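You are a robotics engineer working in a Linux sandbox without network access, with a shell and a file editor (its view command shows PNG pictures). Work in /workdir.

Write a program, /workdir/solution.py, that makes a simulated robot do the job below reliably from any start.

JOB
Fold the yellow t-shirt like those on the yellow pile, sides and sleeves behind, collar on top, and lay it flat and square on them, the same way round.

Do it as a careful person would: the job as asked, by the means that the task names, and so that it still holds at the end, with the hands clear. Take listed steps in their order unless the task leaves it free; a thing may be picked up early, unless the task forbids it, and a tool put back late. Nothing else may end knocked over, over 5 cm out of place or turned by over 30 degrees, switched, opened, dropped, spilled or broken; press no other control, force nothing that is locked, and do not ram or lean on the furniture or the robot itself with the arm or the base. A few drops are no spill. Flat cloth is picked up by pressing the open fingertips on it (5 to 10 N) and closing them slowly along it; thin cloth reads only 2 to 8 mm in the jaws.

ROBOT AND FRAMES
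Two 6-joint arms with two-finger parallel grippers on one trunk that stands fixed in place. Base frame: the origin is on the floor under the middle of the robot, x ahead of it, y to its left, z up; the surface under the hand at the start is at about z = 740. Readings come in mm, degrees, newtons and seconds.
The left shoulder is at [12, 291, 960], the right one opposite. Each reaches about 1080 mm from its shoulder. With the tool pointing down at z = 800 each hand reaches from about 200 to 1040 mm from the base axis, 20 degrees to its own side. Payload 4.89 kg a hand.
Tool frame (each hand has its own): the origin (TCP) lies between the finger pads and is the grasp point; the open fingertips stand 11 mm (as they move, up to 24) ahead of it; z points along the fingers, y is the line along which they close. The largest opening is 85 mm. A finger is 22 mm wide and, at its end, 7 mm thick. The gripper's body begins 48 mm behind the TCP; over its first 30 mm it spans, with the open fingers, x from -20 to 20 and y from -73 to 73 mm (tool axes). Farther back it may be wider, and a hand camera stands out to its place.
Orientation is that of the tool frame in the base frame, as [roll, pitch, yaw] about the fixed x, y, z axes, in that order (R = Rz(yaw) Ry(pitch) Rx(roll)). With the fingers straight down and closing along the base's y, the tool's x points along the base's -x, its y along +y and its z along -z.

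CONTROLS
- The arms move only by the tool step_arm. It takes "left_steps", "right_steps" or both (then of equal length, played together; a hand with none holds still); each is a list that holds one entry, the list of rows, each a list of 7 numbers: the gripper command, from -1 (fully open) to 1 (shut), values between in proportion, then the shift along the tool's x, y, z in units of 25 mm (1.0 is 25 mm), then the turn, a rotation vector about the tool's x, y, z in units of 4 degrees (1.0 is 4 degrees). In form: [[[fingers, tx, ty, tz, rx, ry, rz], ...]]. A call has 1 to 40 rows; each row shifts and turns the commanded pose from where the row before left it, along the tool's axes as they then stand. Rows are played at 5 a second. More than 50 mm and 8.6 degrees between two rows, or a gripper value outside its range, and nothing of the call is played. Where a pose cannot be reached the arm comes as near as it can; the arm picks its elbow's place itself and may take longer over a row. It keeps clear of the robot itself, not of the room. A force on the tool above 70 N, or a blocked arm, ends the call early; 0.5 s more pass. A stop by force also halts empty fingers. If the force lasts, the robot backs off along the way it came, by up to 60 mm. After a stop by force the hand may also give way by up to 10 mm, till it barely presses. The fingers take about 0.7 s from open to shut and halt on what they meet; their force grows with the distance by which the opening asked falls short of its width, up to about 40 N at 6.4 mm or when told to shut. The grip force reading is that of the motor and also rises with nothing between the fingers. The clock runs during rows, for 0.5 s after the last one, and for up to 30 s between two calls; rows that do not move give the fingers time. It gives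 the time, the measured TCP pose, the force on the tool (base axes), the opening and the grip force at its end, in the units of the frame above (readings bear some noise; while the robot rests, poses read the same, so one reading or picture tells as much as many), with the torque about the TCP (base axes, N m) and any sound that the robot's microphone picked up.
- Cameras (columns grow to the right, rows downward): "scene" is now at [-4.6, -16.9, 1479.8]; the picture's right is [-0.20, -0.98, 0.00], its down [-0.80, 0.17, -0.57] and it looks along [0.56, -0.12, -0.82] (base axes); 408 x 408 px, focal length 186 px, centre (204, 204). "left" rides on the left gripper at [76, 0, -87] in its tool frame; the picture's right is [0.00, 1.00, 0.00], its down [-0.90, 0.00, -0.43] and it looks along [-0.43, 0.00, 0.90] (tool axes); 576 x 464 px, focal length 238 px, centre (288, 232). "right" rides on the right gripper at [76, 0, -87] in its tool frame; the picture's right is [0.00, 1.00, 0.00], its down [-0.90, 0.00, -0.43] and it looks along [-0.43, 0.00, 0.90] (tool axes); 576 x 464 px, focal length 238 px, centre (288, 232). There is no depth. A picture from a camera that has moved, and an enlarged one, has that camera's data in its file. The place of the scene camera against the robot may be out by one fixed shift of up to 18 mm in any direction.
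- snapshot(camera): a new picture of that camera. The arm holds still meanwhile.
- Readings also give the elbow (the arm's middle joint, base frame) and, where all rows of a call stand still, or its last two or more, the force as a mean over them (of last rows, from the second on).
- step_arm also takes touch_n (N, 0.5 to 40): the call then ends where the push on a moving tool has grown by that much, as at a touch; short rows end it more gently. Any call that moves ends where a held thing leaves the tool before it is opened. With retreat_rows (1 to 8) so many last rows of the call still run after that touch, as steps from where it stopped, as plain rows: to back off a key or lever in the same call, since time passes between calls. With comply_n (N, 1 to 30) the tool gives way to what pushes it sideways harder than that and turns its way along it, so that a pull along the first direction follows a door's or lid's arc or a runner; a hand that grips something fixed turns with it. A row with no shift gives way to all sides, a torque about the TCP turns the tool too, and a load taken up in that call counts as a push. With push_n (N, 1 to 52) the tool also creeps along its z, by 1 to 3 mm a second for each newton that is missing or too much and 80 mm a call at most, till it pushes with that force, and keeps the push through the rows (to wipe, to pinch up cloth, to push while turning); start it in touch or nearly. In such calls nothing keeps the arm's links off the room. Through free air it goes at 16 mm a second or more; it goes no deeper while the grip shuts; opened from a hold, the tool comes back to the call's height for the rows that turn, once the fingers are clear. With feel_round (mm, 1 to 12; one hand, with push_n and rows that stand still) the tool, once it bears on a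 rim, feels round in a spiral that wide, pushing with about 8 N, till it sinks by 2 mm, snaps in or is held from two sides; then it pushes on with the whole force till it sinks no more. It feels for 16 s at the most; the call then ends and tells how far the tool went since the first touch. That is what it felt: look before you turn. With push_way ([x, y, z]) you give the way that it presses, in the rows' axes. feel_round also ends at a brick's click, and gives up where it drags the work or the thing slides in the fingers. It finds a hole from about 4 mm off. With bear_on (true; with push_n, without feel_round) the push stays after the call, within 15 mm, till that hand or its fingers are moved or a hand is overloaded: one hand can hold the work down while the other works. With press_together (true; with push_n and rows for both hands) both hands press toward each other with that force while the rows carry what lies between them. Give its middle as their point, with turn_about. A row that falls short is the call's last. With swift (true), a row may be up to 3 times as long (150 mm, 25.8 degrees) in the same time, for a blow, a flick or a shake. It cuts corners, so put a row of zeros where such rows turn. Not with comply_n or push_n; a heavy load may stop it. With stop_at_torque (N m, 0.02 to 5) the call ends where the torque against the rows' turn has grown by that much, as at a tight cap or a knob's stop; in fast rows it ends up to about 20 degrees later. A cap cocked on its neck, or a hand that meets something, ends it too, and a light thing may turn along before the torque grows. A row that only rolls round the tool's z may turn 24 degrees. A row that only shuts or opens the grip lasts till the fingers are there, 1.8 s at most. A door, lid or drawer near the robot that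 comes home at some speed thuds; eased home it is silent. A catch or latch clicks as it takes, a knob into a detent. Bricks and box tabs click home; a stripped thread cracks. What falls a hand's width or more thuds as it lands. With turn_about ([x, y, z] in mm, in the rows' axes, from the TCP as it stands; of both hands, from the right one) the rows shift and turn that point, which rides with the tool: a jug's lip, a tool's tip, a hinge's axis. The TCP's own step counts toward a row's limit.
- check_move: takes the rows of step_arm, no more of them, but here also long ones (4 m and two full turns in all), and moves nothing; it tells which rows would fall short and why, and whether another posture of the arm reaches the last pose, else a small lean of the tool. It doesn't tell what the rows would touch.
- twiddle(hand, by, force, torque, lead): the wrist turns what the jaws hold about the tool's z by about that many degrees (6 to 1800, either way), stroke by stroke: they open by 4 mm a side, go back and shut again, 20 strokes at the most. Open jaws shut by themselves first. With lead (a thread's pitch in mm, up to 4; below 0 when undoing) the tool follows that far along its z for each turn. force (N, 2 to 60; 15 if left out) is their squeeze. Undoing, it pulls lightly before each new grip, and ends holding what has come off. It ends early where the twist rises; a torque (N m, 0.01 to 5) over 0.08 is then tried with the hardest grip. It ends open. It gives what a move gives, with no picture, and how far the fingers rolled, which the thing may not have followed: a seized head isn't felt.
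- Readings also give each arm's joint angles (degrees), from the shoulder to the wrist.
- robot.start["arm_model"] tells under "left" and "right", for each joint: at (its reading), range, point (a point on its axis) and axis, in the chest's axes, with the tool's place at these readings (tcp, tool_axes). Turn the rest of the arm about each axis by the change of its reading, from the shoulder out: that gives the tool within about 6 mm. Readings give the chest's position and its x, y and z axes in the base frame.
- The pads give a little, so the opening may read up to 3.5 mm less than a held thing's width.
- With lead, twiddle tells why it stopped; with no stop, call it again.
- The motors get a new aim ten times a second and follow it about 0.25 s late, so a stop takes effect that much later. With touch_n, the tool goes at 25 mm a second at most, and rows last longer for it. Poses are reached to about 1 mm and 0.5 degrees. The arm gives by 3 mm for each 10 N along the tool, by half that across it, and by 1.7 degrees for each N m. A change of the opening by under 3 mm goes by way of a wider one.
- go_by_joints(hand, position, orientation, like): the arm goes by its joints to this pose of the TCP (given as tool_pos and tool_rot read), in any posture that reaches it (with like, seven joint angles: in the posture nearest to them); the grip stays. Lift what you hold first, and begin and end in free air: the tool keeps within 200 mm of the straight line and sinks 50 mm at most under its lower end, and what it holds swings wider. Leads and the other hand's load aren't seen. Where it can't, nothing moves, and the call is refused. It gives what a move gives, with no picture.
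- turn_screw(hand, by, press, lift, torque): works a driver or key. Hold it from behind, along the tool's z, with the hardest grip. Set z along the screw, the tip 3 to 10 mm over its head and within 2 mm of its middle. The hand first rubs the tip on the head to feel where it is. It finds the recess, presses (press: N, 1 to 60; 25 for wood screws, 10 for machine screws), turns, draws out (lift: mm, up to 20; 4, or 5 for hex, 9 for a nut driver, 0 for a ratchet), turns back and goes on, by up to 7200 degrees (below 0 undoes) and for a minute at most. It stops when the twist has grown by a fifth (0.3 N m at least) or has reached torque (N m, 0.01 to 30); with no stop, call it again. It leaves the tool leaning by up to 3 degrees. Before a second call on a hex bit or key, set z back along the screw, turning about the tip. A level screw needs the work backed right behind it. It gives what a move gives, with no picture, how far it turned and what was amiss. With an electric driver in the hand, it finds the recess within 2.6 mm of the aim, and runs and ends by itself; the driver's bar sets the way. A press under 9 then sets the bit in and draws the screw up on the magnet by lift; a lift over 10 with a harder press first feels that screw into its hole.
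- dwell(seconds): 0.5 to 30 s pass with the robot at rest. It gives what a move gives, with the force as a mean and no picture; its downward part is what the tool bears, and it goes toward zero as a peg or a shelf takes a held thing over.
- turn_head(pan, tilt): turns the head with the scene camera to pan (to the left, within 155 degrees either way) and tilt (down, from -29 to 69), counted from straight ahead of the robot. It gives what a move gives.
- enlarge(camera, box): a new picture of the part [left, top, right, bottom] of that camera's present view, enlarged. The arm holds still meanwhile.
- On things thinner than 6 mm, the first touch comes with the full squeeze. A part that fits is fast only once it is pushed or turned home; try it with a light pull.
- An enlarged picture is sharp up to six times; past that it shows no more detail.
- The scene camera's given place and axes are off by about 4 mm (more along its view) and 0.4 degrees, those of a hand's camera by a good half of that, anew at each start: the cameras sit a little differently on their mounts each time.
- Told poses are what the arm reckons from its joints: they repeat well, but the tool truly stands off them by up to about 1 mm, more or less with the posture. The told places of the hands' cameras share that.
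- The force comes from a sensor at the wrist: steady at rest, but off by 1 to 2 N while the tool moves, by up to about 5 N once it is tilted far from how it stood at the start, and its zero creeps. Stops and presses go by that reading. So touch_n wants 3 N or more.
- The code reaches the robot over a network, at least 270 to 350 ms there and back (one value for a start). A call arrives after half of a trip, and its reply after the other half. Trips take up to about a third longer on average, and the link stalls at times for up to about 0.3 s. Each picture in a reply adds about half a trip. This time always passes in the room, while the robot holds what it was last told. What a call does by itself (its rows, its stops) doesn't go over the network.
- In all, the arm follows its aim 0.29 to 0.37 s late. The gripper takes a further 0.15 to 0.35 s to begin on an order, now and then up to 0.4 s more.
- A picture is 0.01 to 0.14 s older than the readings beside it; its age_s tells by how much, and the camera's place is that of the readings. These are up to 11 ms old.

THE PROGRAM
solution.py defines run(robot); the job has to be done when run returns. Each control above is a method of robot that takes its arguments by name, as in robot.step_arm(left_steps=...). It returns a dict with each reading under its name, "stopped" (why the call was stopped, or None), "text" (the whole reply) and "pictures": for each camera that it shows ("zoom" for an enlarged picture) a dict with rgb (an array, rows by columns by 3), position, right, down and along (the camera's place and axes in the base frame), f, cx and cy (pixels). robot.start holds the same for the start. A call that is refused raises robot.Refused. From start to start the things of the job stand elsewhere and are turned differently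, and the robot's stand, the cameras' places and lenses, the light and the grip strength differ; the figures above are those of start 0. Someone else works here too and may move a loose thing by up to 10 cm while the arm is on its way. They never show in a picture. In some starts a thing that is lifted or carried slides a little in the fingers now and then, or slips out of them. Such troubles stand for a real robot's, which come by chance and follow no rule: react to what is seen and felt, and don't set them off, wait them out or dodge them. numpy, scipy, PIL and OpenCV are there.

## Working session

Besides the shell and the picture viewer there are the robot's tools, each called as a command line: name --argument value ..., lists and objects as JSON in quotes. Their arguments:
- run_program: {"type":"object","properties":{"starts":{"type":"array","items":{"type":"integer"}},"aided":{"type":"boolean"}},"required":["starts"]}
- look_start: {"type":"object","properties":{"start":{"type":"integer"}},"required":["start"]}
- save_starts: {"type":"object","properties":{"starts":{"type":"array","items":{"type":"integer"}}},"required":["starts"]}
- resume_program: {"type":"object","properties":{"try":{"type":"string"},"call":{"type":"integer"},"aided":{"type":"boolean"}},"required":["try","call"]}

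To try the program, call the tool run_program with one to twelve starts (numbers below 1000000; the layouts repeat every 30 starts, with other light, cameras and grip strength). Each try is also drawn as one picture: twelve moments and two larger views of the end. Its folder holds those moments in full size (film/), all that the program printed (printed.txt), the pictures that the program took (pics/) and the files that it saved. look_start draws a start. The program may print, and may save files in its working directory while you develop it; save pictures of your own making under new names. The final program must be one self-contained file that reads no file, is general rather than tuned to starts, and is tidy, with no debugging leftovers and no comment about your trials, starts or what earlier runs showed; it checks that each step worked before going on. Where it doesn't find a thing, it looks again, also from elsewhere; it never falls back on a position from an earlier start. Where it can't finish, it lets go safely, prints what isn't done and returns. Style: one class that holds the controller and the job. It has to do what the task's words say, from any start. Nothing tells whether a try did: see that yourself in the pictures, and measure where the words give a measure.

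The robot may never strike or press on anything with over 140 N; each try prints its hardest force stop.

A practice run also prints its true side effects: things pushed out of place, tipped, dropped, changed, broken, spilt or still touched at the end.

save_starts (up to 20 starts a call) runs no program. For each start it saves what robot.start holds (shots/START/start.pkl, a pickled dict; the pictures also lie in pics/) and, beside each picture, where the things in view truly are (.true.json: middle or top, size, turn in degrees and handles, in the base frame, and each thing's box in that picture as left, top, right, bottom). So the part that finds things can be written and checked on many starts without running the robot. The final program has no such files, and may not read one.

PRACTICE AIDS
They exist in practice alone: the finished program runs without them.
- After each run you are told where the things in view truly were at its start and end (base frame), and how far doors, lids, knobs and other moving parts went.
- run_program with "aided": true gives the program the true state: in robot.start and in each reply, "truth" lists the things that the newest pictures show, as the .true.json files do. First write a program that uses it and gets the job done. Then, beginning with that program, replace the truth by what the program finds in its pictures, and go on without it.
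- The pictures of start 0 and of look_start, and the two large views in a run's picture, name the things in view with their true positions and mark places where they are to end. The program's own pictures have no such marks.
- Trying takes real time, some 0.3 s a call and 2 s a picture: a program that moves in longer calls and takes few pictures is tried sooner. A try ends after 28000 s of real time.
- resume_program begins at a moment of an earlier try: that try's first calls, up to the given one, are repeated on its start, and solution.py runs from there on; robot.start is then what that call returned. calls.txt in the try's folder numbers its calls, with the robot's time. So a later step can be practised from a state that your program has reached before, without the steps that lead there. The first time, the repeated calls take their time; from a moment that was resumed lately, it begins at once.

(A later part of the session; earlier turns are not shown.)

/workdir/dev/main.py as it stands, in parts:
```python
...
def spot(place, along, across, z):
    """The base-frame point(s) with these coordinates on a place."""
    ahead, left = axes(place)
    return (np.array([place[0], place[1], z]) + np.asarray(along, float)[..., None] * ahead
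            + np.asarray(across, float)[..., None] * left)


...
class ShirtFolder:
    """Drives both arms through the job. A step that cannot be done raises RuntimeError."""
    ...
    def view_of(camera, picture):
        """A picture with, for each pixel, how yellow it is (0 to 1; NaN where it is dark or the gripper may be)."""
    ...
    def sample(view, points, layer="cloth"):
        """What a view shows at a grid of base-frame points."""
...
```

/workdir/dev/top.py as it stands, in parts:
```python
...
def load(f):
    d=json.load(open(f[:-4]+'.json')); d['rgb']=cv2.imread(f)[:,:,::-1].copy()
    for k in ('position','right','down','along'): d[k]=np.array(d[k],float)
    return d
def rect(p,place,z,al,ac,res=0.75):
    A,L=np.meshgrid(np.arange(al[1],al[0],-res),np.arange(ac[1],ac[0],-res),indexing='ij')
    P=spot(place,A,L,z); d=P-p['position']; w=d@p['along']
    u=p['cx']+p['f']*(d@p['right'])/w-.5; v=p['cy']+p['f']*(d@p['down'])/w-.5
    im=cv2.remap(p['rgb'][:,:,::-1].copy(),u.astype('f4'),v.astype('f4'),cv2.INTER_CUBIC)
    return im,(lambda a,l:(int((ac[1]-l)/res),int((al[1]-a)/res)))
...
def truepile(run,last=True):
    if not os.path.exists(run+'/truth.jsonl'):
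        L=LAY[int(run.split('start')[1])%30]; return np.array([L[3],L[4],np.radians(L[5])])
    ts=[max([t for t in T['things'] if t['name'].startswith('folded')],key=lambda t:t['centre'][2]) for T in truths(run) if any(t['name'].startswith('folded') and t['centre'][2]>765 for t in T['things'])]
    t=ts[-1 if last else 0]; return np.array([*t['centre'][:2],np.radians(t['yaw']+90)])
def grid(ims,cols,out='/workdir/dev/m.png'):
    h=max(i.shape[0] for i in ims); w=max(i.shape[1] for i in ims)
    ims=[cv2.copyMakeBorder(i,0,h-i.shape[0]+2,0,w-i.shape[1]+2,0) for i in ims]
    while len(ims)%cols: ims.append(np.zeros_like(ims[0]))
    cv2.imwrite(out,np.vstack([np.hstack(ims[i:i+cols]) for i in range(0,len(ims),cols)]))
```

```bash
cd /workdir; cmp solution.py dev/main.py && echo same; cat solution.py
```

```text
same
"""Fold the yellow t-shirt like those on the pile and lay it on them.

The shirt stays face up. Each side is pinched along its fold line, lifted and
set down again so that the side and its sleeve come to lie behind. The strip is
then pinched across its middle, hangs double, and is laid on the pile ends first.

A "place" is (x, y, heading) on the table. The shirt's place is the middle of its
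hem and the pile's is its centre; both head towards the collar. "along" is measured
that way and "across" to the left of it. A "side" is 1 (left) or -1 (right).
A "station" maps hands to (position, tool axes, opening). Lengths are in mm.
"""
import cv2
import numpy as np
from scipy.spatial.transform import Rotation

TABLE = 740.0
UP = np.array([0.0, 0.0, 1.0])
HANDS = {"left": 1, "right": -1}
FULL_OPENING = 85.0
CAMERA_IN_TOOL = np.array([76.0, 0.0, -87.0])
MAP_X, MAP_Y, MAP_CELL = (50.0, 950.0), (-800.0, 700.0), 5.0

# The left half of the spread shirt as (along, across), from the hem to the neck.
HALF_SHIRT = [(-1, 0), (-1, 165), (263, 165), (247, 203), (335, 260), (397, 163),
              (433, 70), (447, 55), (436, 33), (432, 0)]
SHIRT_LENGTH = 432.0
USUAL_PILE = np.array([215.0, 185.0])

# Where along the shirt each hand pinches a side, and how far inside the pile's width
# the fold lies there: folded edges spread when the strip is doubled.
SIDE_PINCH = {"left": 20.0, "right": 405.0}
ALLOWANCE = {1: (11.0, 4.0), -1: (8.0, 6.0)}
SIDE_OPENING, STRIP_OPENING = 30.0, 70.0

# (across, outward lean) of the hands on the strip. Leaning further and moving apart
# keeps the hanging halves from flaring.
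BITE, CARRY = (55.0, 8.0), (62.0, 20.0)

# Where the hands pat the folded shirt, as (along, across) on the pile.
PATS = ((-78, 74), (-78, 50), (-25, 76), (25, 78), (72, 78))
PAT_OPENING = 24.0


def axes(place):
    """The unit vectors along and across a place."""
    c, s = np.cos(place[2]), np.sin(place[2])
    return np.array([c, s, 0.0]), np.array([-s, c, 0.0])


def spot(place, along, across, z):
    """The base-frame point(s) with these coordinates on a place."""
    ahead, left = axes(place)
    return (np.array([place[0], place[1], z]) + np.asarray(along, float)[..., None] * ahead
            + np.asarray(across, float)[..., None] * left)


def shifted(place, along, across, turn=0.0):
    return np.array([*spot(place, along, across, 0.0)[:2], place[2] + turn])


def distance(outline, place, other):
    """How far an outline's corners move at most from one place to another."""
    return np.linalg.norm(spot(place, *outline.T, 0.0) - spot(other, *outline.T, 0.0), axis=1).max()


def turned(axis, degrees):
    return Rotation.from_rotvec(axis * np.radians(degrees)).as_matrix()


def pointing_down(camera_side):
    """The tool's axes with the fingers down and the camera on the given side."""
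    return np.column_stack([camera_side, np.cross(-UP, camera_side), -UP])


def tip_length(opening):
    """How far the fingertips stand ahead of the TCP."""
    return 11.0 + 13.0 * np.sqrt(1.0 - (opening / FULL_OPENING) ** 2)


def box_outline(size):
    return np.array([(-1, -1), (-1, 1), (1, 1), (1, -1)]) * size / 2


def probes(outline, spacing=8.0):
    """Points along an outline's edges, with their outward normals."""
    points, normals = [], []
    for start, end in zip(outline, np.roll(outline, -1, axis=0)):
        length = np.linalg.norm(end - start)
        way = (end - start) / length
        for gone in np.arange(spacing, length - spacing, spacing):
            points.append(start + gone * way)
            normals.append((-way[1], way[0]))
    return np.array(points), np.array(normals)


class ShirtFolder:
    """Drives both arms through the job. A step that cannot be done raises RuntimeError."""

    def __init__(self, robot):
        self.robot = robot
        self.now = robot.start
        self.opening = dict.fromkeys(HANDS, FULL_OPENING)
        self.shirt = self.pile = None
        self.folded = set()         # the sides that lie behind
        self.untidy = set()         # folded sides on which cloth sticks out
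        self.attempts = {1: 0, -1: 0}
        self.flaws = None           # the probes at which the shirt was last seen off its outline
        self.pile_size = USUAL_PILE
        self.pile_top = TABLE + 40.0
        self.pile_print = None

    # ---------------------------------------------------------------- moving

    def call(self, control, **arguments):
        reply = getattr(self.robot, control)(**arguments)
        if "left_tool_pos" in reply:
            self.now = reply
        return reply

    def pose(self, hand):
        turn = Rotation.from_euler("xyz", self.now[hand + "_tool_rot"], degrees=True)
        return np.array(self.now[hand + "_tool_pos"], float), turn.as_matrix()

    def gap(self, hand):
        return self.now[hand + "_gripper_width"]

    def rows(self, stations, step=40.0, turn=8.0, hold=0):
        """Each hand's rows through stations, followed by `hold` rows that stand still."""
        rows = {hand: [] for hand in stations[0]}
        last = {hand: (*self.pose(hand), self.opening[hand]) for hand in rows}
        for station in stations:
            ways = {hand: (station[hand][0] - last[hand][0],
                           Rotation.from_matrix(last[hand][1].T @ station[hand][1]).as_rotvec()) for hand in rows}
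            count = int(np.ceil(max(max(np.linalg.norm(way) / step, np.degrees(np.linalg.norm(spin)) / turn, 1)
                                    for way, spin in ways.values())))
            for hand, (way, spin) in ways.items():
                _, start, opening = last[hand]
                for i, width in enumerate(np.linspace(opening, station[hand][2], count + 1)[1:]):
                    tool = start @ Rotation.from_rotvec(spin * i / count).as_matrix()
                    row = (1 - 2 * width / FULL_OPENING, *(tool.T @ way / count / 25), *(np.degrees(spin) / count / 4))
                    rows[hand].append([float(value) for value in row])
            last = station
        return {hand: own + [[own[-1][0]] + [0.0] * 6] * hold for hand, own in rows.items()}

    def play(self, rows, **options):
        """Plays rows; returns why they were stopped, or None."""
        for first in range(0, max(map(len, rows.values())), 40):
            part = {hand: own[first:first + 40] for hand, own in rows.items()}
            reply = self.call("step_arm", **{hand + "_steps": [own] for hand, own in part.items()}, **options)
            for hand, own in part.items():
                self.opening[hand] = (1 - own[-1][0]) * FULL_OPENING / 2
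            if reply["stopped"]:
                return reply["stopped"]
        return None

    def move(self, *stations, step=40.0, hold=0):
        """Takes the hands through stations. Cloth coming off the fingers is no reason to stay there."""
        for _ in range(3):
            stopped = self.play(self.rows(stations, step, hold=hold))
            if not stopped:
                return
            if "left the tool" not in stopped:
                break
        raise RuntimeError("a move was " + stopped)

    def carry(self, *stations, step, hold=0):
        """Takes the pinched cloth through stations; tells whether it got there in both hands."""
        stopped = self.play(self.rows(stations, step, hold=hold))
        if stopped and "left the tool" not in stopped:
            raise RuntimeError("a move with the shirt was " + stopped)
        return not stopped and min(map(self.gap, HANDS)) > 0.8

    def grip(self, opening, count=1, hold=0, hands=HANDS, **options):
        """Works the fingers in `count` rows while the hands keep their places."""
        rows = {}
        for hand in hands:
            widths = [*np.linspace(self.opening[hand], opening, count + 1)[1:], *[opening] * hold]
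            rows[hand] = [[float(1 - 2 * width / FULL_OPENING)] + [0.0] * 6 for width in widths]
        self.play(rows, **options)

    def in_reach(self, station):
        rows = self.rows([station], step=150.0, turn=25.0)
        reply = self.call("check_move", **{hand + "_steps": [own] for hand, own in rows.items()})
        return "every row is in reach" in reply["text"]

    def press(self, points, tools, opening, force):
        """Sets the open fingertips on the given points and leans on them lightly."""
        def above(height):
            return {hand: (point - tools[hand][:, 2] * (tip_length(opening) + height), tools[hand], opening)
                    for hand, point in points.items()}

        self.move(above(45), above(18))
        if any(np.linalg.norm(self.pose(hand)[0] - goal[0]) > 12 for hand, goal in above(18).items()):
            raise RuntimeError("the shirt lies out of reach")
        self.play(self.rows([above(-3)], step=5.0), touch_n=6)
        for _ in range(4):
            self.grip(opening, 4, hands=points, push_n=force)
            if all(abs(self.now[hand + "_force"][2]) > force / 3 for hand in points):
                return
        raise RuntimeError("the fingertips did not come to bear on the shirt")

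    @staticmethod
    def side_by_side(place, along, across, lean, z, opening, tilt=0.0):
        """Both hands closing along a place, cameras outward; `tilt` lets the right one reach further."""
        ahead, left = axes(place)
        return {hand: (spot(place, along, across * side, z),
                       turned(left, -tilt * (side < 0)) @ turned(ahead, -lean * side) @ pointing_down(left * side),
                       opening) for hand, side in HANDS.items()}

    def let_go(self):
        """Sets down whatever the hands hold and lifts them clear."""
        def level(z):
            return {hand: (np.append(self.pose(hand)[0][:2], z), self.pose(hand)[1], self.opening[hand])
                    for hand in HANDS}

        heights = [self.pose(hand)[0][2] for hand in HANDS]
        if any(self.opening[hand] < 1 and self.gap(hand) > 0.8 for hand in HANDS):
            self.play(self.rows([level(min(*heights, self.pile_top + 50))], step=15.0))
        self.grip(SIDE_OPENING, hold=1)
        self.play(self.rows([level(max(*heights, TABLE + 220))], step=25.0))

    # ---------------------------------------------------------------- seeing

    @staticmethod
    def view_of(camera, picture):
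        """A picture with, for each pixel, how yellow it is (0 to 1; NaN where it is dark or the gripper may be)."""
        rgb = cv2.GaussianBlur(np.asarray(picture["rgb"], np.float32), (0, 0), 0.7)
        red, green, blue = rgb.transpose(2, 0, 1)
        cloth = np.clip(((red - blue) / (red + 5) - 0.28) / 0.28, 0, 1)
        cloth *= np.clip((green / (red + 1) - 0.45) / 0.1, 0, 1)
        cloth[rgb.max(axis=2) < 22] = np.nan
        if camera in HANDS:
            row, column = np.indices(cloth.shape)
            cloth[row > picture["cy"] + 6 + 0.6 * np.maximum(0, abs(column - picture["cx"]) - 125)] = np.nan
        return dict(picture, cloth=cloth, grey=rgb.mean(axis=2), weight=1.0 if camera in HANDS else 0.4)

    def look(self, *cameras):
        return [self.view_of(camera, self.call("snapshot", camera=camera)["pictures"][camera]) for camera in cameras]

    @staticmethod
    def sample(view, points, layer="cloth"):
        """What a view shows at a grid of base-frame points."""
        rays = points - np.asarray(view["position"], float)
        depth = np.maximum(rays @ np.asarray(view["along"], float), 1.0)
        column = view["cx"] - 0.5 + view["f"] * (rays @ np.asarray(view["right"], float)) / depth
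        row = view["cy"] - 0.5 + view["f"] * (rays @ np.asarray(view["down"], float)) / depth
        return cv2.remap(view[layer], np.clip(column, -9, 9999).astype(np.float32),
                         np.clip(row, -9, 9999).astype(np.float32), cv2.INTER_LINEAR,
                         borderMode=cv2.BORDER_CONSTANT, borderValue=np.nan)

    def evidence(self, views, points):
        """+1 where the views show cloth, -1 where they show none, 0 where they don't tell."""
        total, weight = 0.0, 0.0
        for view in views:
            cloth = self.sample(view, points)
            total = total + view["weight"] * np.nan_to_num(2 * cloth - 1)
            weight = weight + view["weight"] * np.isfinite(cloth)
        return (total / np.maximum(weight, 1e-6)).astype(np.float32)

    def search(self, views, outline, z, near=None):
        """The place where an outline fits the yellow best, and a score of up to 1 for that fit."""
        x, y = np.meshgrid(np.arange(*MAP_X, MAP_CELL), np.arange(*MAP_Y, MAP_CELL), indexing="ij")
        middle = (outline.min(axis=0) + outline.max(axis=0)) / 2
        size = int(np.linalg.norm(outline - middle, axis=1).max() / MAP_CELL) + 8
        seen = np.pad(self.evidence(views, np.dstack([x, y, np.full_like(x, z)])), size)
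        disc = cv2.getStructuringElement(cv2.MORPH_ELLIPSE, (13, 13))
        best_place, best_score = None, -np.inf
        for heading in np.radians(np.arange(-45, 46, 3)):
            corners = spot((0, 0, heading), *(outline - middle).T, 0.0)[:, 1::-1] / MAP_CELL + size
            inside = cv2.fillPoly(np.zeros((2 * size + 1,) * 2, np.uint8), [np.round(corners * 8).astype(np.int32)],
                                  1, shift=3).astype(np.float32)
            pattern = 2 * inside - cv2.dilate(inside, disc) - 0.75 * cv2.erode(inside, disc)
            score = cv2.matchTemplate(seen, pattern, cv2.TM_CCORR) / abs(pattern).sum()
            if near is not None:
                expected = spot(near, *middle, z)
                score -= 2e-4 * np.hypot(x - expected[0], y - expected[1]) + 0.05 * abs(heading - near[2])
            cell = np.unravel_index(score.argmax(), score.shape)
            if score[cell] > best_score:
                best_place, best_score = shifted((x[cell], y[cell], heading), *-middle), score[cell]
        return best_place, best_score

    def edge_offsets(self, views, place, points, normals, z, reach):
        """For each view, how far out along its normal the cloth ends at each point (NaN if that is not seen)."""
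        way = np.arange(-reach - 7, reach + 8.0)
        lines = points[:, None] + way[:, None] * normals[:, None]
        found = np.full((len(views), len(points)), np.nan)
        for offsets, view in zip(found, views):
            cloth = self.sample(view, spot(place, lines[..., 0], lines[..., 1], z))
            windows = np.lib.stride_tricks.sliding_window_view(cloth, 15, axis=1)
            drop = np.nan_to_num(windows[..., :7].mean(axis=2) - windows[..., 8:].mean(axis=2))
            at = drop.argmax(axis=1)
            clear = drop.max(axis=1) > 0.55
            offsets[clear] = (way[at] - 0.5 + windows[np.arange(len(points)), at].sum(axis=1))[clear]
        return found

    def refine(self, views, outline, place, z, stretch=False, within=22):
        """Fits an outline to the cloth's edges; returns its place and its scales along and across."""
        scale = np.ones(2)
        for reach in (within, 14, 14):
            points, normals = probes(outline * scale)
< truncated lines 302-331 >
...         self.shirt, self.pile = shirt, pile
                    return
            if pan is not None:
                self.move({hand: (np.array([x, 380.0 * side, TABLE + 290]), tool, FULL_OPENING)
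                           for hand, side in HANDS.items()}, hold=1)
                self.call("turn_head", pan=pan, tilt=55)
                views = self.look("scene", *HANDS)
        raise RuntimeError("the pile was not found" if shirt_score > 0.5 else "the shirt was not found lying smooth")

    # ---------------------------------------------------------------- the pile

    def look_down_on_pile(self):
        """Two views from above, a little apart, with the left hand's camera."""
        tool = pointing_down(-axes(self.pile)[0])
        views = []
        for across in (60, -60):
            camera = spot(self.pile, -28, across, self.pile_top + 340)
            self.move({"left": (camera - tool @ CAMERA_IN_TOOL, tool, FULL_OPENING)}, hold=1)
            views += self.look("left")
        return views

    def find_print(self, views):
        """The chest print on top of the pile as (along, across, height); NaN if two views don't agree on one."""
        along, across = np.meshgrid(np.arange(-110, 111.0), np.arange(-90, 91.0))
        middle = (abs(along) < 70) & (abs(across) < 60)
        best, found = 0.45, np.full(3, np.nan)
        for z in np.arange(TABLE + 5, TABLE + 130):
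            first, second = (self.sample(view, spot(self.pile, along, across, z), "grey") for view in views)
            both = middle & np.isfinite(first + second)
            likeness = np.corrcoef(first[both], second[both])[0, 1] if both.sum() > middle.sum() / 2 else 0.0
            if likeness > best:
                detail = np.nan_to_num(abs(cv2.GaussianBlur(first, (0, 0), 2) - cv2.GaussianBlur(first, (0, 0), 6)))
                centre = cv2.GaussianBlur(detail, (0, 0), 28, borderType=cv2.BORDER_CONSTANT).argmax()
                best, found = likeness, np.array([along.flat[centre], across.flat[centre], z])
        return found

    def measure_pile(self):
        """Fixes the pile's place, size and height. Its print lies in a shallow hollow, its outline lower still."""
        for _ in range(4):
            views = self.look_down_on_pile()
            outline = box_outline(USUAL_PILE)
            place, score = self.search(views, outline, self.pile_top - 10, near=self.pile)
            if score < 0.45:
                self.survey()
                continue
            moved, self.pile = np.linalg.norm(place[:2] - self.pile[:2]), place
            height = self.find_print(views)[2]
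            if moved < 35 and np.isfinite(height):
                self.pile, scale = self.refine(views, outline, place, height - 10, stretch=True)
                self.pile_size, self.pile_top, self.pile_print = USUAL_PILE * scale, height + 8, self.find_print(views)
                return
        raise RuntimeError("the pile could not be measured")

    def pile_has_moved(self):
        """Looks past the hanging shirt and corrects the pile's place if it is no longer the same."""
        views = self.look(*HANDS)
        for view in views:
            view["cloth"][:, int(view["cx"]) - 70:int(view["cx"]) + 70] = np.nan
        outline = box_outline(self.pile_size)
        place, score = self.search(views, outline, self.pile_top - 12, near=self.pile)
        if score < 0.25:
            views = self.look("scene")
            place, score = self.search(views, outline, self.pile_top - 12, near=self.pile)
            if score < 0.4:
                raise RuntimeError("the pile was not found again")
        place, _ = self.refine(views, outline, place, self.pile_top - 12)
        if distance(outline, place, self.pile) < 20:
            return False
        self.pile = place
        return True

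    # ---------------------------------------------------------------- the shirt on the table

    def fold_line(self, side, along):
        """How far from the shirt's middle line a side is folded."""
        return self.pile_size[1] / 2 - np.interp(along, list(SIDE_PINCH.values()), ALLOWANCE[side])

    def outline(self, folded):
        """The shirt's outline with these sides folded behind."""
        halves = []
        for side in (1, -1):
            half = HALF_SHIRT
            if side in folded:
                half = [half[0], *((along, self.fold_line(side, along)) for along in (-1, 427)), *half[-4:]]
            halves.append(np.array(half, float) * (1, side))
        return np.vstack([halves[0], halves[1][-2:0:-1]])

    def loose_side(self):
        """The side that is to be folded next, or 0 when both are done."""
        return next((side for side in (1, -1) if side not in self.folded or side in self.untidy), 0)

    def along_side(self, side, out, z, opening):
        """Both hands in a line, closing across the shirt, `out` beyond a side's fold line."""
        tool = pointing_down(-axes(self.shirt)[0])
        return {hand: (spot(self.shirt, along, side * (self.fold_line(side, along) + out), z), tool, opening)
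                for hand, along in SIDE_PINCH.items()}

    def hover(self, side):
        """Brings the hands over a side, or over the strip for side 0, without crossing them."""
        if side:
            station = self.along_side(side, -30, TABLE + 195, SIDE_OPENING)
        else:
            station = self.side_by_side(self.shirt, SHIRT_LENGTH / 2, 100, BITE[1], TABLE + 200, STRIP_OPENING)
        if abs(self.pose("left")[1][:, 1] @ station["left"][1][:, 1]) < 0.5:
            self.move({hand: (spot(self.shirt, along, 130 * HANDS[hand], TABLE + 180), self.pose(hand)[1],
                              station[hand][2]) for hand, along in (("left", 20), ("right", 350))})
        self.move(station, hold=1)

    def fit_shirt(self, views, folded):
        """Place, score and faults of the outline with these sides folded."""
        outline, z = self.outline(folded), TABLE + 3 + 2 * len(folded)
        place, score = self.search(views, outline, z, near=self.shirt)
        if len(folded) < 2:
            place, _ = self.refine(views, outline, place, z)
        else:
            # The strip's size may be off, so its middle is taken from all four edges.
            place, scale = self.refine(views, outline, place, z, stretch=True, within=110)
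            place = shifted(place, (scale[0] - 1) * SHIRT_LENGTH / 2, 0)
        return place, score, self.faults(views, outline, place, z, 20), folded

    def find_shirt(self, side):
        """Fixes the shirt's place from above, and sees whether the folds made so far have held."""
        for _ in range(4):
            self.hover(side)
            views = self.look(*HANDS)
            shapes = [self.folded, *(self.folded - {undone} for undone in self.folded)]
            place, score, faults, folded = min((self.fit_shirt(views, shape) for shape in shapes),
                                               key=lambda fit: fit[2].sum() - 50 * fit[1])
            if score < 0.4 or faults.sum() > 70:
                self.survey()
                continue
            self.folded, outline = folded, self.outline(folded)
            moved, self.shirt = distance(outline, place, self.shirt), place
            if moved < 50:
                facing = probes(outline)[1][:, 1]
                self.untidy |= {done for done in folded
                                if self.attempts[done] < 2 and (faults[0] & (facing * done > 0.95)).sum() > 3}
                self.flaws = faults.any(axis=0)
                return
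        raise RuntimeError("the shirt was not found lying smooth")

    def pinch(self, station, force, least_gap):
        """Pinches the cloth up at a station's points. Returns False if the shirt has been moved meanwhile."""
        points = {hand: point for hand, (point, _, _) in station.items()}
        tools = {hand: tool for hand, (_, tool, _) in station.items()}
        opening = station["left"][2]
        self.press(points, tools, opening, force + 1)
        faults = self.faults(self.look(*HANDS), self.outline(self.folded), self.shirt, points["left"][2], 14)
        if (faults.any(axis=0) & ~self.flaws).sum() > 5:
            return False
        for attempt in range(3):
            if attempt:
                self.grip(opening, hold=1, hands=points)
                self.press(points, tools, opening, force + 1)
            self.grip(0.0, round(opening / 10), hold=2, hands=points, push_n=force)
            points = {hand: point for hand, point in points.items() if self.gap(hand) < least_gap}
            if not points:
                return True
            force += 1
        raise RuntimeError("the fingers got no hold of the cloth")

    def fold_side(self, side):
        """Lifts a side by its fold line and draws it outward as it comes down, so that its flap goes under."""
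        if not self.pinch(self.along_side(side, 0, TABLE + 3, SIDE_OPENING), 6, 2.2):
            return
        z = np.mean([self.pose(hand)[0][2] for hand in HANDS])
        shift = 12.0    # just enough to pull the front taut without rolling the opposite fold out
        if not self.folded:
            # The first fold also draws the shirt towards the pile, which brings its other side into easy reach.
            corners = spot(self.pile, *box_outline(self.pile_size).T, 0.0)
            room = min((corners - spot(self.shirt, 0, self.fold_line(side, 0), 0.0)) @ axes(self.shirt)[1])
            shift = float(np.clip(room - 110, 45, 110))

        def at(out, height, opening=0.0):
            return self.along_side(side, out, z + height, opening)

        if not (self.carry(at(-10, 30), at(max(shift - 190, -165), 162), step=20.0, hold=2)
                and self.carry(at(shift - 10, 8), at(shift, 6), step=15.0, hold=1)):
            shift = 0.0
            self.move(at(shift, 6), step=15.0)
        self.grip(SIDE_OPENING, hold=1)
        self.move(at(shift + 15, 40, SIDE_OPENING), at(shift, 120, SIDE_OPENING))
        self.shirt = shifted(self.shirt, 0, side * shift)
        self.folded.add(side)
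        self.untidy.discard(side)
        self.attempts[side] += 1

    def lift_strip(self):
        """Lifts the strip where the pile's length wants its fold; tells whether it now hangs from both hands."""
        if (self.flaws & (abs(probes(self.outline(self.folded))[1][:, 1]) > 0.95)).sum() > 25:
            raise RuntimeError("the sides do not lie straight behind")
        along = SHIRT_LENGTH - self.pile_size[0]
        if not self.pinch(self.side_by_side(self.shirt, along, *BITE, TABLE + 6, STRIP_OPENING), 8, 4.5):
            return False
        if self.carry(self.side_by_side(self.shirt, along, CARRY[0], BITE[1], TABLE + 85, 0.0),
                      self.side_by_side(self.shirt, along, *CARRY, self.pile_top + 264, 0.0), step=30.0):
            return True
        self.let_go()
        return False

    # ---------------------------------------------------------------- the job

    def fold(self):
        """Folds both sides behind, again if a look shows that one did not stay, and lifts the strip."""
        for _ in range(9):
            side = self.loose_side()
            self.find_shirt(side)
            if side != self.loose_side():
                continue
            if side:
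                self.fold_side(side)
            elif self.lift_strip():
                return
        raise RuntimeError("the folds would not stay")

    def lay_on_pile(self):
        """Sets the hanging ends on the pile's far edge and draws the fold down to its near edge."""
        def at(along, height, opening=0.0, tilt=0.0):
            return self.side_by_side(self.pile, along, *CARRY, self.pile_top + tip_length(0.0) + height, opening, tilt)

        far, near = self.pile_size[0] / 2 + 1, 8 - self.pile_size[0] / 2
        for _ in range(4):
            tilt = next((tilt for tilt in (0, 15) if self.in_reach(at(far, 240, tilt=tilt))), 30)
            if not self.carry(at(far, 240, tilt=tilt), step=35.0, hold=2):
                raise RuntimeError("the shirt slipped on the way to the pile")
            if not self.pile_has_moved():
                break
        else:
            raise RuntimeError("the pile was not seen at rest")
        if not self.carry(at(far, 200, tilt=tilt), at(near + 38, 24), at(near + 30, 18), step=20.0, hold=1):
            self.move(at(near + 30, 18), step=20.0)
        self.grip(SIDE_OPENING, hold=1)
        self.move(at(near + 5, 42, SIDE_OPENING), at(near + 5, 70, SIDE_OPENING))

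    def pat_flat(self):
        """Presses the folds down with the fingertips and takes the hands away."""
        def at(along, across, height):
            z = self.pile_top + tip_length(PAT_OPENING) + height
            return self.side_by_side(self.pile, along, across, 10, z, PAT_OPENING)

        for along, across in PATS:
            self.move(at(along, across, 55), at(along, across, 26), step=25.0)
            self.grip(PAT_OPENING, 10, push_n=8)
            self.move(at(along, across, 55), step=25.0)
        self.move(at(0, 110, 170))
        self.move({"right": (spot(self.pile, -100, -400, TABLE + 230), pointing_down(-axes(self.pile)[0]),
                             FULL_OPENING)})

    def inspect(self):
        """Checks from above that the pile is one flat shirt higher, chest up, and has kept its outline."""
        views = self.look_down_on_pile()
        change = self.find_print(views) - self.pile_print
        if not 15 < change[2] < 55:
            raise RuntimeError("the shirt does not lie flat on the pile")
        if abs(change[0]) > 35 or abs(change[1]) > 20:
            raise RuntimeError("the shirt's chest does not lie where those on the pile have theirs")
        if self.faults(views, box_outline(self.pile_size), self.pile, self.pile_top + 5, 22).sum() > 3:
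            raise RuntimeError("the shirt's edges are not in line with the pile's")

    def run(self):
        start_views = [self.view_of(*item) for item in self.robot.start["pictures"].items()]
        steps = [("find the shirt and the pile", lambda: self.survey(start_views)),
                 ("measure the pile", self.measure_pile),
                 ("fold the shirt", self.fold),
                 ("lay it on the pile", self.lay_on_pile),
                 ("pat it flat", self.pat_flat),
                 ("see it lie flat and square", self.inspect)]
        for number, (_, step) in enumerate(steps):
            try:
                step()
            except (RuntimeError, self.robot.Refused) as trouble:
                print(f"Not done: {', '.join(name for name, _ in steps[number:])}. Reason: {trouble}.")
                try:
                    self.let_go()
                except self.robot.Refused as refusal:
                    print(f"The hands could not be lifted clear: {refusal}.")
                return
        print("Done: the folded shirt lies flat and square on the pile.")


def run(robot):
    ShirtFolder(robot).run()
```

```bash
cd /workdir; cat dev/top.py; ls runs/026_start200 runs/026_start200/film; ls runs/026_start200/pics | tail -8; cat dev/hmap.py
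```

```text
"""top.py: rectified top-down crops. used as module"""
import json,cv2,numpy as np,sys,glob,os
sys.path.insert(0,'/workdir/dev'); from main_v1 import *
def load(f):
    d=json.load(open(f[:-4]+'.json')); d['rgb']=cv2.imread(f)[:,:,::-1].copy()
    for k in ('position','right','down','along'): d[k]=np.array(d[k],float)
    return d
def rect(p,place,z,al,ac,res=0.75):
    A,L=np.meshgrid(np.arange(al[1],al[0],-res),np.arange(ac[1],ac[0],-res),indexing='ij')
    P=spot(place,A,L,z); d=P-p['position']; w=d@p['along']
    u=p['cx']+p['f']*(d@p['right'])/w-.5; v=p['cy']+p['f']*(d@p['down'])/w-.5
    im=cv2.remap(p['rgb'][:,:,::-1].copy(),u.astype('f4'),v.astype('f4'),cv2.INTER_CUBIC)
    return im,(lambda a,l:(int((ac[1]-l)/res),int((al[1]-a)/res)))
def truths(run):
    return [json.loads(l) for l in open(run+'/truth.jsonl')]
LAY=[[275.5, -211.5, 5.0, 529.0, 237.0, 11.0], [248.5, -190.0, -7.8, 451.0, 255.0, -3.0], [255.0, -334.5, 6.0, 487.0, 121.0, 2.0], [284.0, -215.5, 0.7, 479.0, 224.0, 5.0], [276.5, -258.0, 7.7, 518.0, 226.0, -14.0], [285.0, -158.0, -9.7, 618.0, 230.0, 12.0], [288.0, -214.0, -2.5, 575.0, 257.0, -10.0], [260.0, -163.5, -12.4, 582.0, 236.0, 15.0], [281.0, -292.5, -2.3, 519.0, 115.0, 18.0], [266.5, -197.5, -7.5, 428.0, 228.0, -12.0], [320.0, -180.0, -2.0, 615.0, 220.0, 8.0], [320.5, -345.5, 10.9, 594.0, 131.0, -6.0], [271.0, -239.5, 3.5, 580.0, 234.0, 12.0], [264.5, -169.0, -13.0, 630.0, 223.0, 3.0], [219.5, -162.5, -1.6, 544.0, 245.0, -5.0], [282.5, -185.0, -7.1, 573.0, 238.0, -27.0], [233.5, -208.0, 7.1, 493.0, 219.0, -5.0], [264.5, -249.0, 7.1, 576.0, 243.0, 3.0], [332.5, -223.0, 1.8, 656.0, 227.0, -24.0], [256.5, -219.0, 7.5, 493.0, 228.0, -3.0], [235.5, -193.5, -1.1, 553.0, 228.0, 2.0], [329.0, -156.0, -7.8, 657.0, 260.0, -4.0], [314.0, -166.0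, 0.3, 469.0, 213.0, 14.0], [270.0, -190.5, -8.5, 498.0, 251.0, 24.0], [301.0, -169.5, 0.3, 460.0, 253.0, 3.0], [369.0, -187.5, -3.4, 649.0, 252.0, -13.0], [268.5, -178.0, -7.4, 511.0, 245.0, 8.0], [299.5, -225.5, -0.9, 589.0, 243.0, -8.0], [295.0, -197.0, 3.2, 569.0, 232.0, -6.0], [296.0, -238.5, 2.7, 441.0, 269.0, -10.0]]
def truepile(run,last=True):
    if not os.path.exists(run+'/truth.jsonl'):
        L=LAY[int(run.split('start')[1])%30]; return np.array([L[3],L[4],np.radians(L[5])])
    ts=[max([t for t in T['things'] if t['name'].startswith('folded')],key=lambda t:t['centre'][2]) for T in truths(run) if any(t['name'].startswith('folded') and t['centre'][2]>765 for t in T['things'])]
    t=ts[-1 if last else 0]; return np.array([*t['centre'][:2],np.radians(t['yaw']+90)])
def grid(ims,cols,out='/workdir/dev/m.png'):
    h=max(i.shape[0] for i in ims); w=max(i.shape[1] for i in ims)
    ims=[cv2.copyMakeBorder(i,0,h-i.shape[0]+2,0,w-i.shape[1]+2,0) for i in ims]
    while len(ims)%cols: ims.append(np.zeros_like(ims[0]))
    cv2.imwrite(out,np.vstack([np.hstack(ims[i:i+cols]) for i in range(0,len(ims),cols)]))
runs/026_start200:
calls.txt
film
film.png
pics
printed.txt
solution.py

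runs/026_start200/film:
00_0s.png
01_14s.png
02_41s.png
03_47s.png
04_62s.png
05_76s.png
06_88s.png
07_102s.png
08_115s.png
09_122s.png
10_140s.png
11_153s.png
057_left.json
057_left.png
058_right.json
058_right.png
086_left.json
086_left.png
088_left.json
088_left.png
from top import *
ims=[]
runs=[r for p in sys.argv[1:] for r in glob.glob(f'/workdir/runs/{p}*')]
for run in sorted(runs,key=lambda r:int(r.split('start')[1])):
    fs=sorted(glob.glob(run+'/pics/*_left.png'))[-2:]; pl=truepile(run)
    ps=[load(f) for f in fs]; zs=np.arange(765,835,1.); C=[]
    for z in zs:
        g=[cv2.cvtColor(rect(p,pl,z,(-130,130),(-110,110),1.0)[0],cv2.COLOR_BGR2GRAY).astype('f4') for p in ps]
        g=[cv2.GaussianBlur(x,(0,0),1.0)-cv2.GaussianBlur(x,(0,0),6) for x in g]; B=lambda x:cv2.GaussianBlur(x,(0,0),9)
        C.append(B(g[0]*g[1])/np.sqrt(B(g[0]**2)*B(g[1]**2)+1e-4))
    C=np.array(C); h=zs[C.argmax(0)]-782; ok=C.max(0)>0.45
    im=cv2.applyColorMap(np.clip(h*255/45,0,255).astype('u1'),cv2.COLORMAP_JET); im[~ok]=0
    T=[t for T in truths(run) for t in T['things'] if t['name']=='yellow t-shirt'][-1] if os.path.exists(run+'/truth.jsonl') else {'top_z':782}
    cv2.putText(im,run.split('start')[1]+' top %d'%(T['top_z']-782),(3,14),0,.5,(255,255,255))
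    for y in range(40,240,45):
        for x in range(40,200,45):
            if ok[y,x]: cv2.putText(im,'%d'%h[y,x],(x-8,y+4),0,.4,(0,0,0))
    ims.append(im)
grid(ims,6)
```

```bash
cd /workdir/dev; cat > near.py <<'E'
from top import *
ims=[]
for run in [r for p in sys.argv[1:] for r in sorted(glob.glob(f'/workdir/runs/{p}*'))]:
    fs=sorted(glob.glob(run+'/pics/*_left.png')); pl=truepile(run)
    out=[]
    for name,f,z in (('pile',fs[1],772),('end',fs[-1],800)):
        p=load(f); v=ShirtFolder.view_of('x',p); A,L=np.meshgrid(np.arange(-160,160.),np.arange(-150,150.),indexing='ij')
        m=(np.nan_to_num(ShirtFolder.sample(v,spot(pl,A,L,z)))>0.5).astype('u1')
        ct=max(cv2.findContours(m,0,1)[0],key=len); m=cv2.drawContours(np.zeros_like(m),[ct],0,1,-1)>0
        out.append((name,[int(A[m&(abs(L-c)<6)].min()) for c in (60,0,-60)],[int(A[m&(abs(L-c)<6)].max()) for c in (70,45,0,-45,-70)]))
        im,px=rect(p,pl,z,(-150,150),(-135,135),0.6); cv2.rectangle(im,px(114.5,94.5),px(-114.5,-94.5),(255,0,0),1); cv2.putText(im,run.split('start')[1]+name,(3,14),0,.5,(255,255,255)); ims.append(im)
    print(run.split('/')[-1],out)
grid(ims[:8],4)
E
python near.py 026; ls ../runs/026_start200/pics | grep png | tr '\n' ' '; python near.py 026_start200 026_start209 >/dev/null
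```

```text
026_start198 [('pile', [-110, -112, -109], [99, 107, 97, 108, 96]), ('end', [-112, -117, -114], [99, 105, 98, 112, 101])]
026_start199 [('pile', [-107, -110, -107], [98, 105, 96, 106, 94]), ('end', [-111, -113, -109], [95, 106, 95, 110, 98])]
026_start200 [('pile', [-112, -115, -112], [98, 105, 95, 106, 93]), ('end', [-119, -129, -128], [91, 100, 92, 107, 95])]
026_start201 [('pile', [-106, -109, -106], [102, 109, 99, 109, 96]), ('end', [-108, -112, -114], [103, 114, 99, 109, 101])]
026_start202 [('pile', [-107, -110, -108], [98, 107, 96, 107, 94]), ('end', [-112, -116, -110], [100, 112, 101, 113, 103])]
026_start203 [('pile', [-108, -110, -108], [101, 109, 99, 110, 98]), ('end', [-106, -107, -105], [108, 118, 104, 115, 108])]
026_start204 [('pile', [-109, -112, -109], [100, 109, 98, 109, 97]), ('end', [-118, -116, -111], [97, 109, 98, 113, 105])]
026_start205 [('pile', [-110, -112, -109], [98, 104, 96, 106, 93]), ('end', [-110, -115, -112], [96, 109, 99, 110, 104])]
026_start206 [('pile', [-108, -110, -107], [100, 106, 97, 108, 96]), ('end', [-114, -114, -109], [101, 103, 102, 110, 85])]
026_start207 [('pile', [-108, -111, -109], [97, 106, 96, 106, 95]), ('end', [-109, -112, -109], [97, 111, 101, 110, 111])]
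026_start208 [('pile', [-108, -111, -108], [97, 107, 97, 108, 97]), ('end', [-99, -107, -108], [103, 111, 105, 105, 111])]
026_start209 [('pile', [-110, -113, -111], [97, 106, 95, 106, 94]), ('end', [-120, -124, -121], [82, 98, 101, 108, 101])]
000_left.png 000_right.png 000_scene.png 002_left.png 004_left.png 007_left.png 008_right.png 013_left.png 014_right.png 024_left.png 025_right.png 030_left.png 031_right.png 042_left.png 043_right.png 048_left.png 049_right.png 057_left.png 058_right.png 086_left.png 088_left.png 
```

View /workdir/runs/026_start200/film.png

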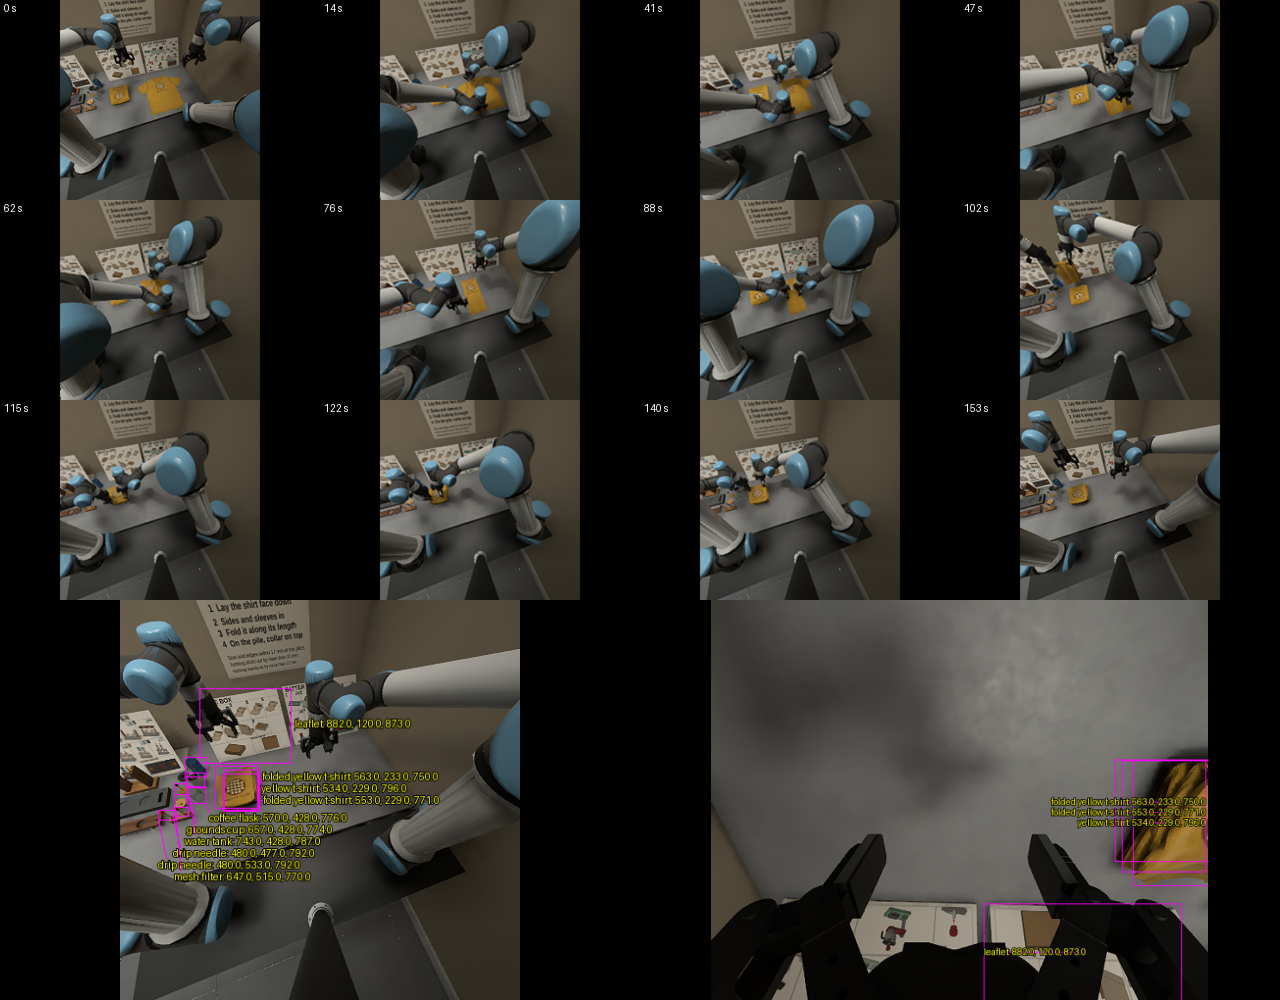

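View /workdir/dev/m.png

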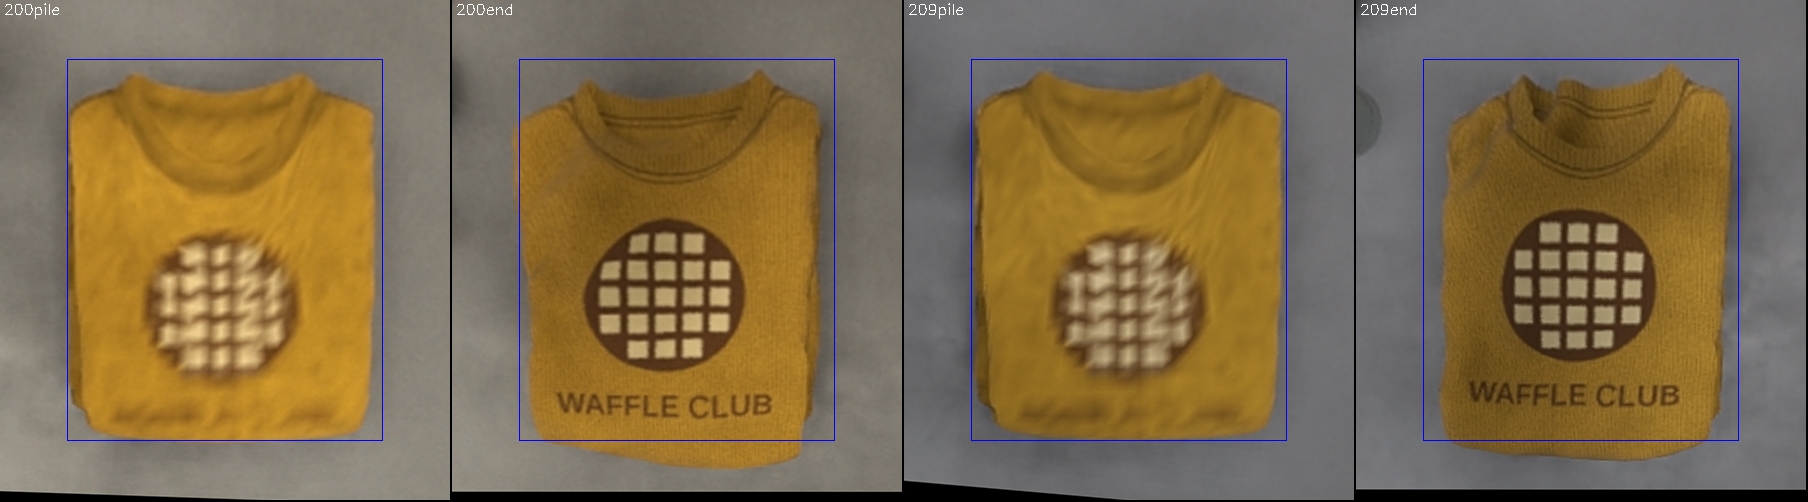

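```bash
cd /workdir; cmp solution.py dev/main.py && echo same
```

```text
same
```

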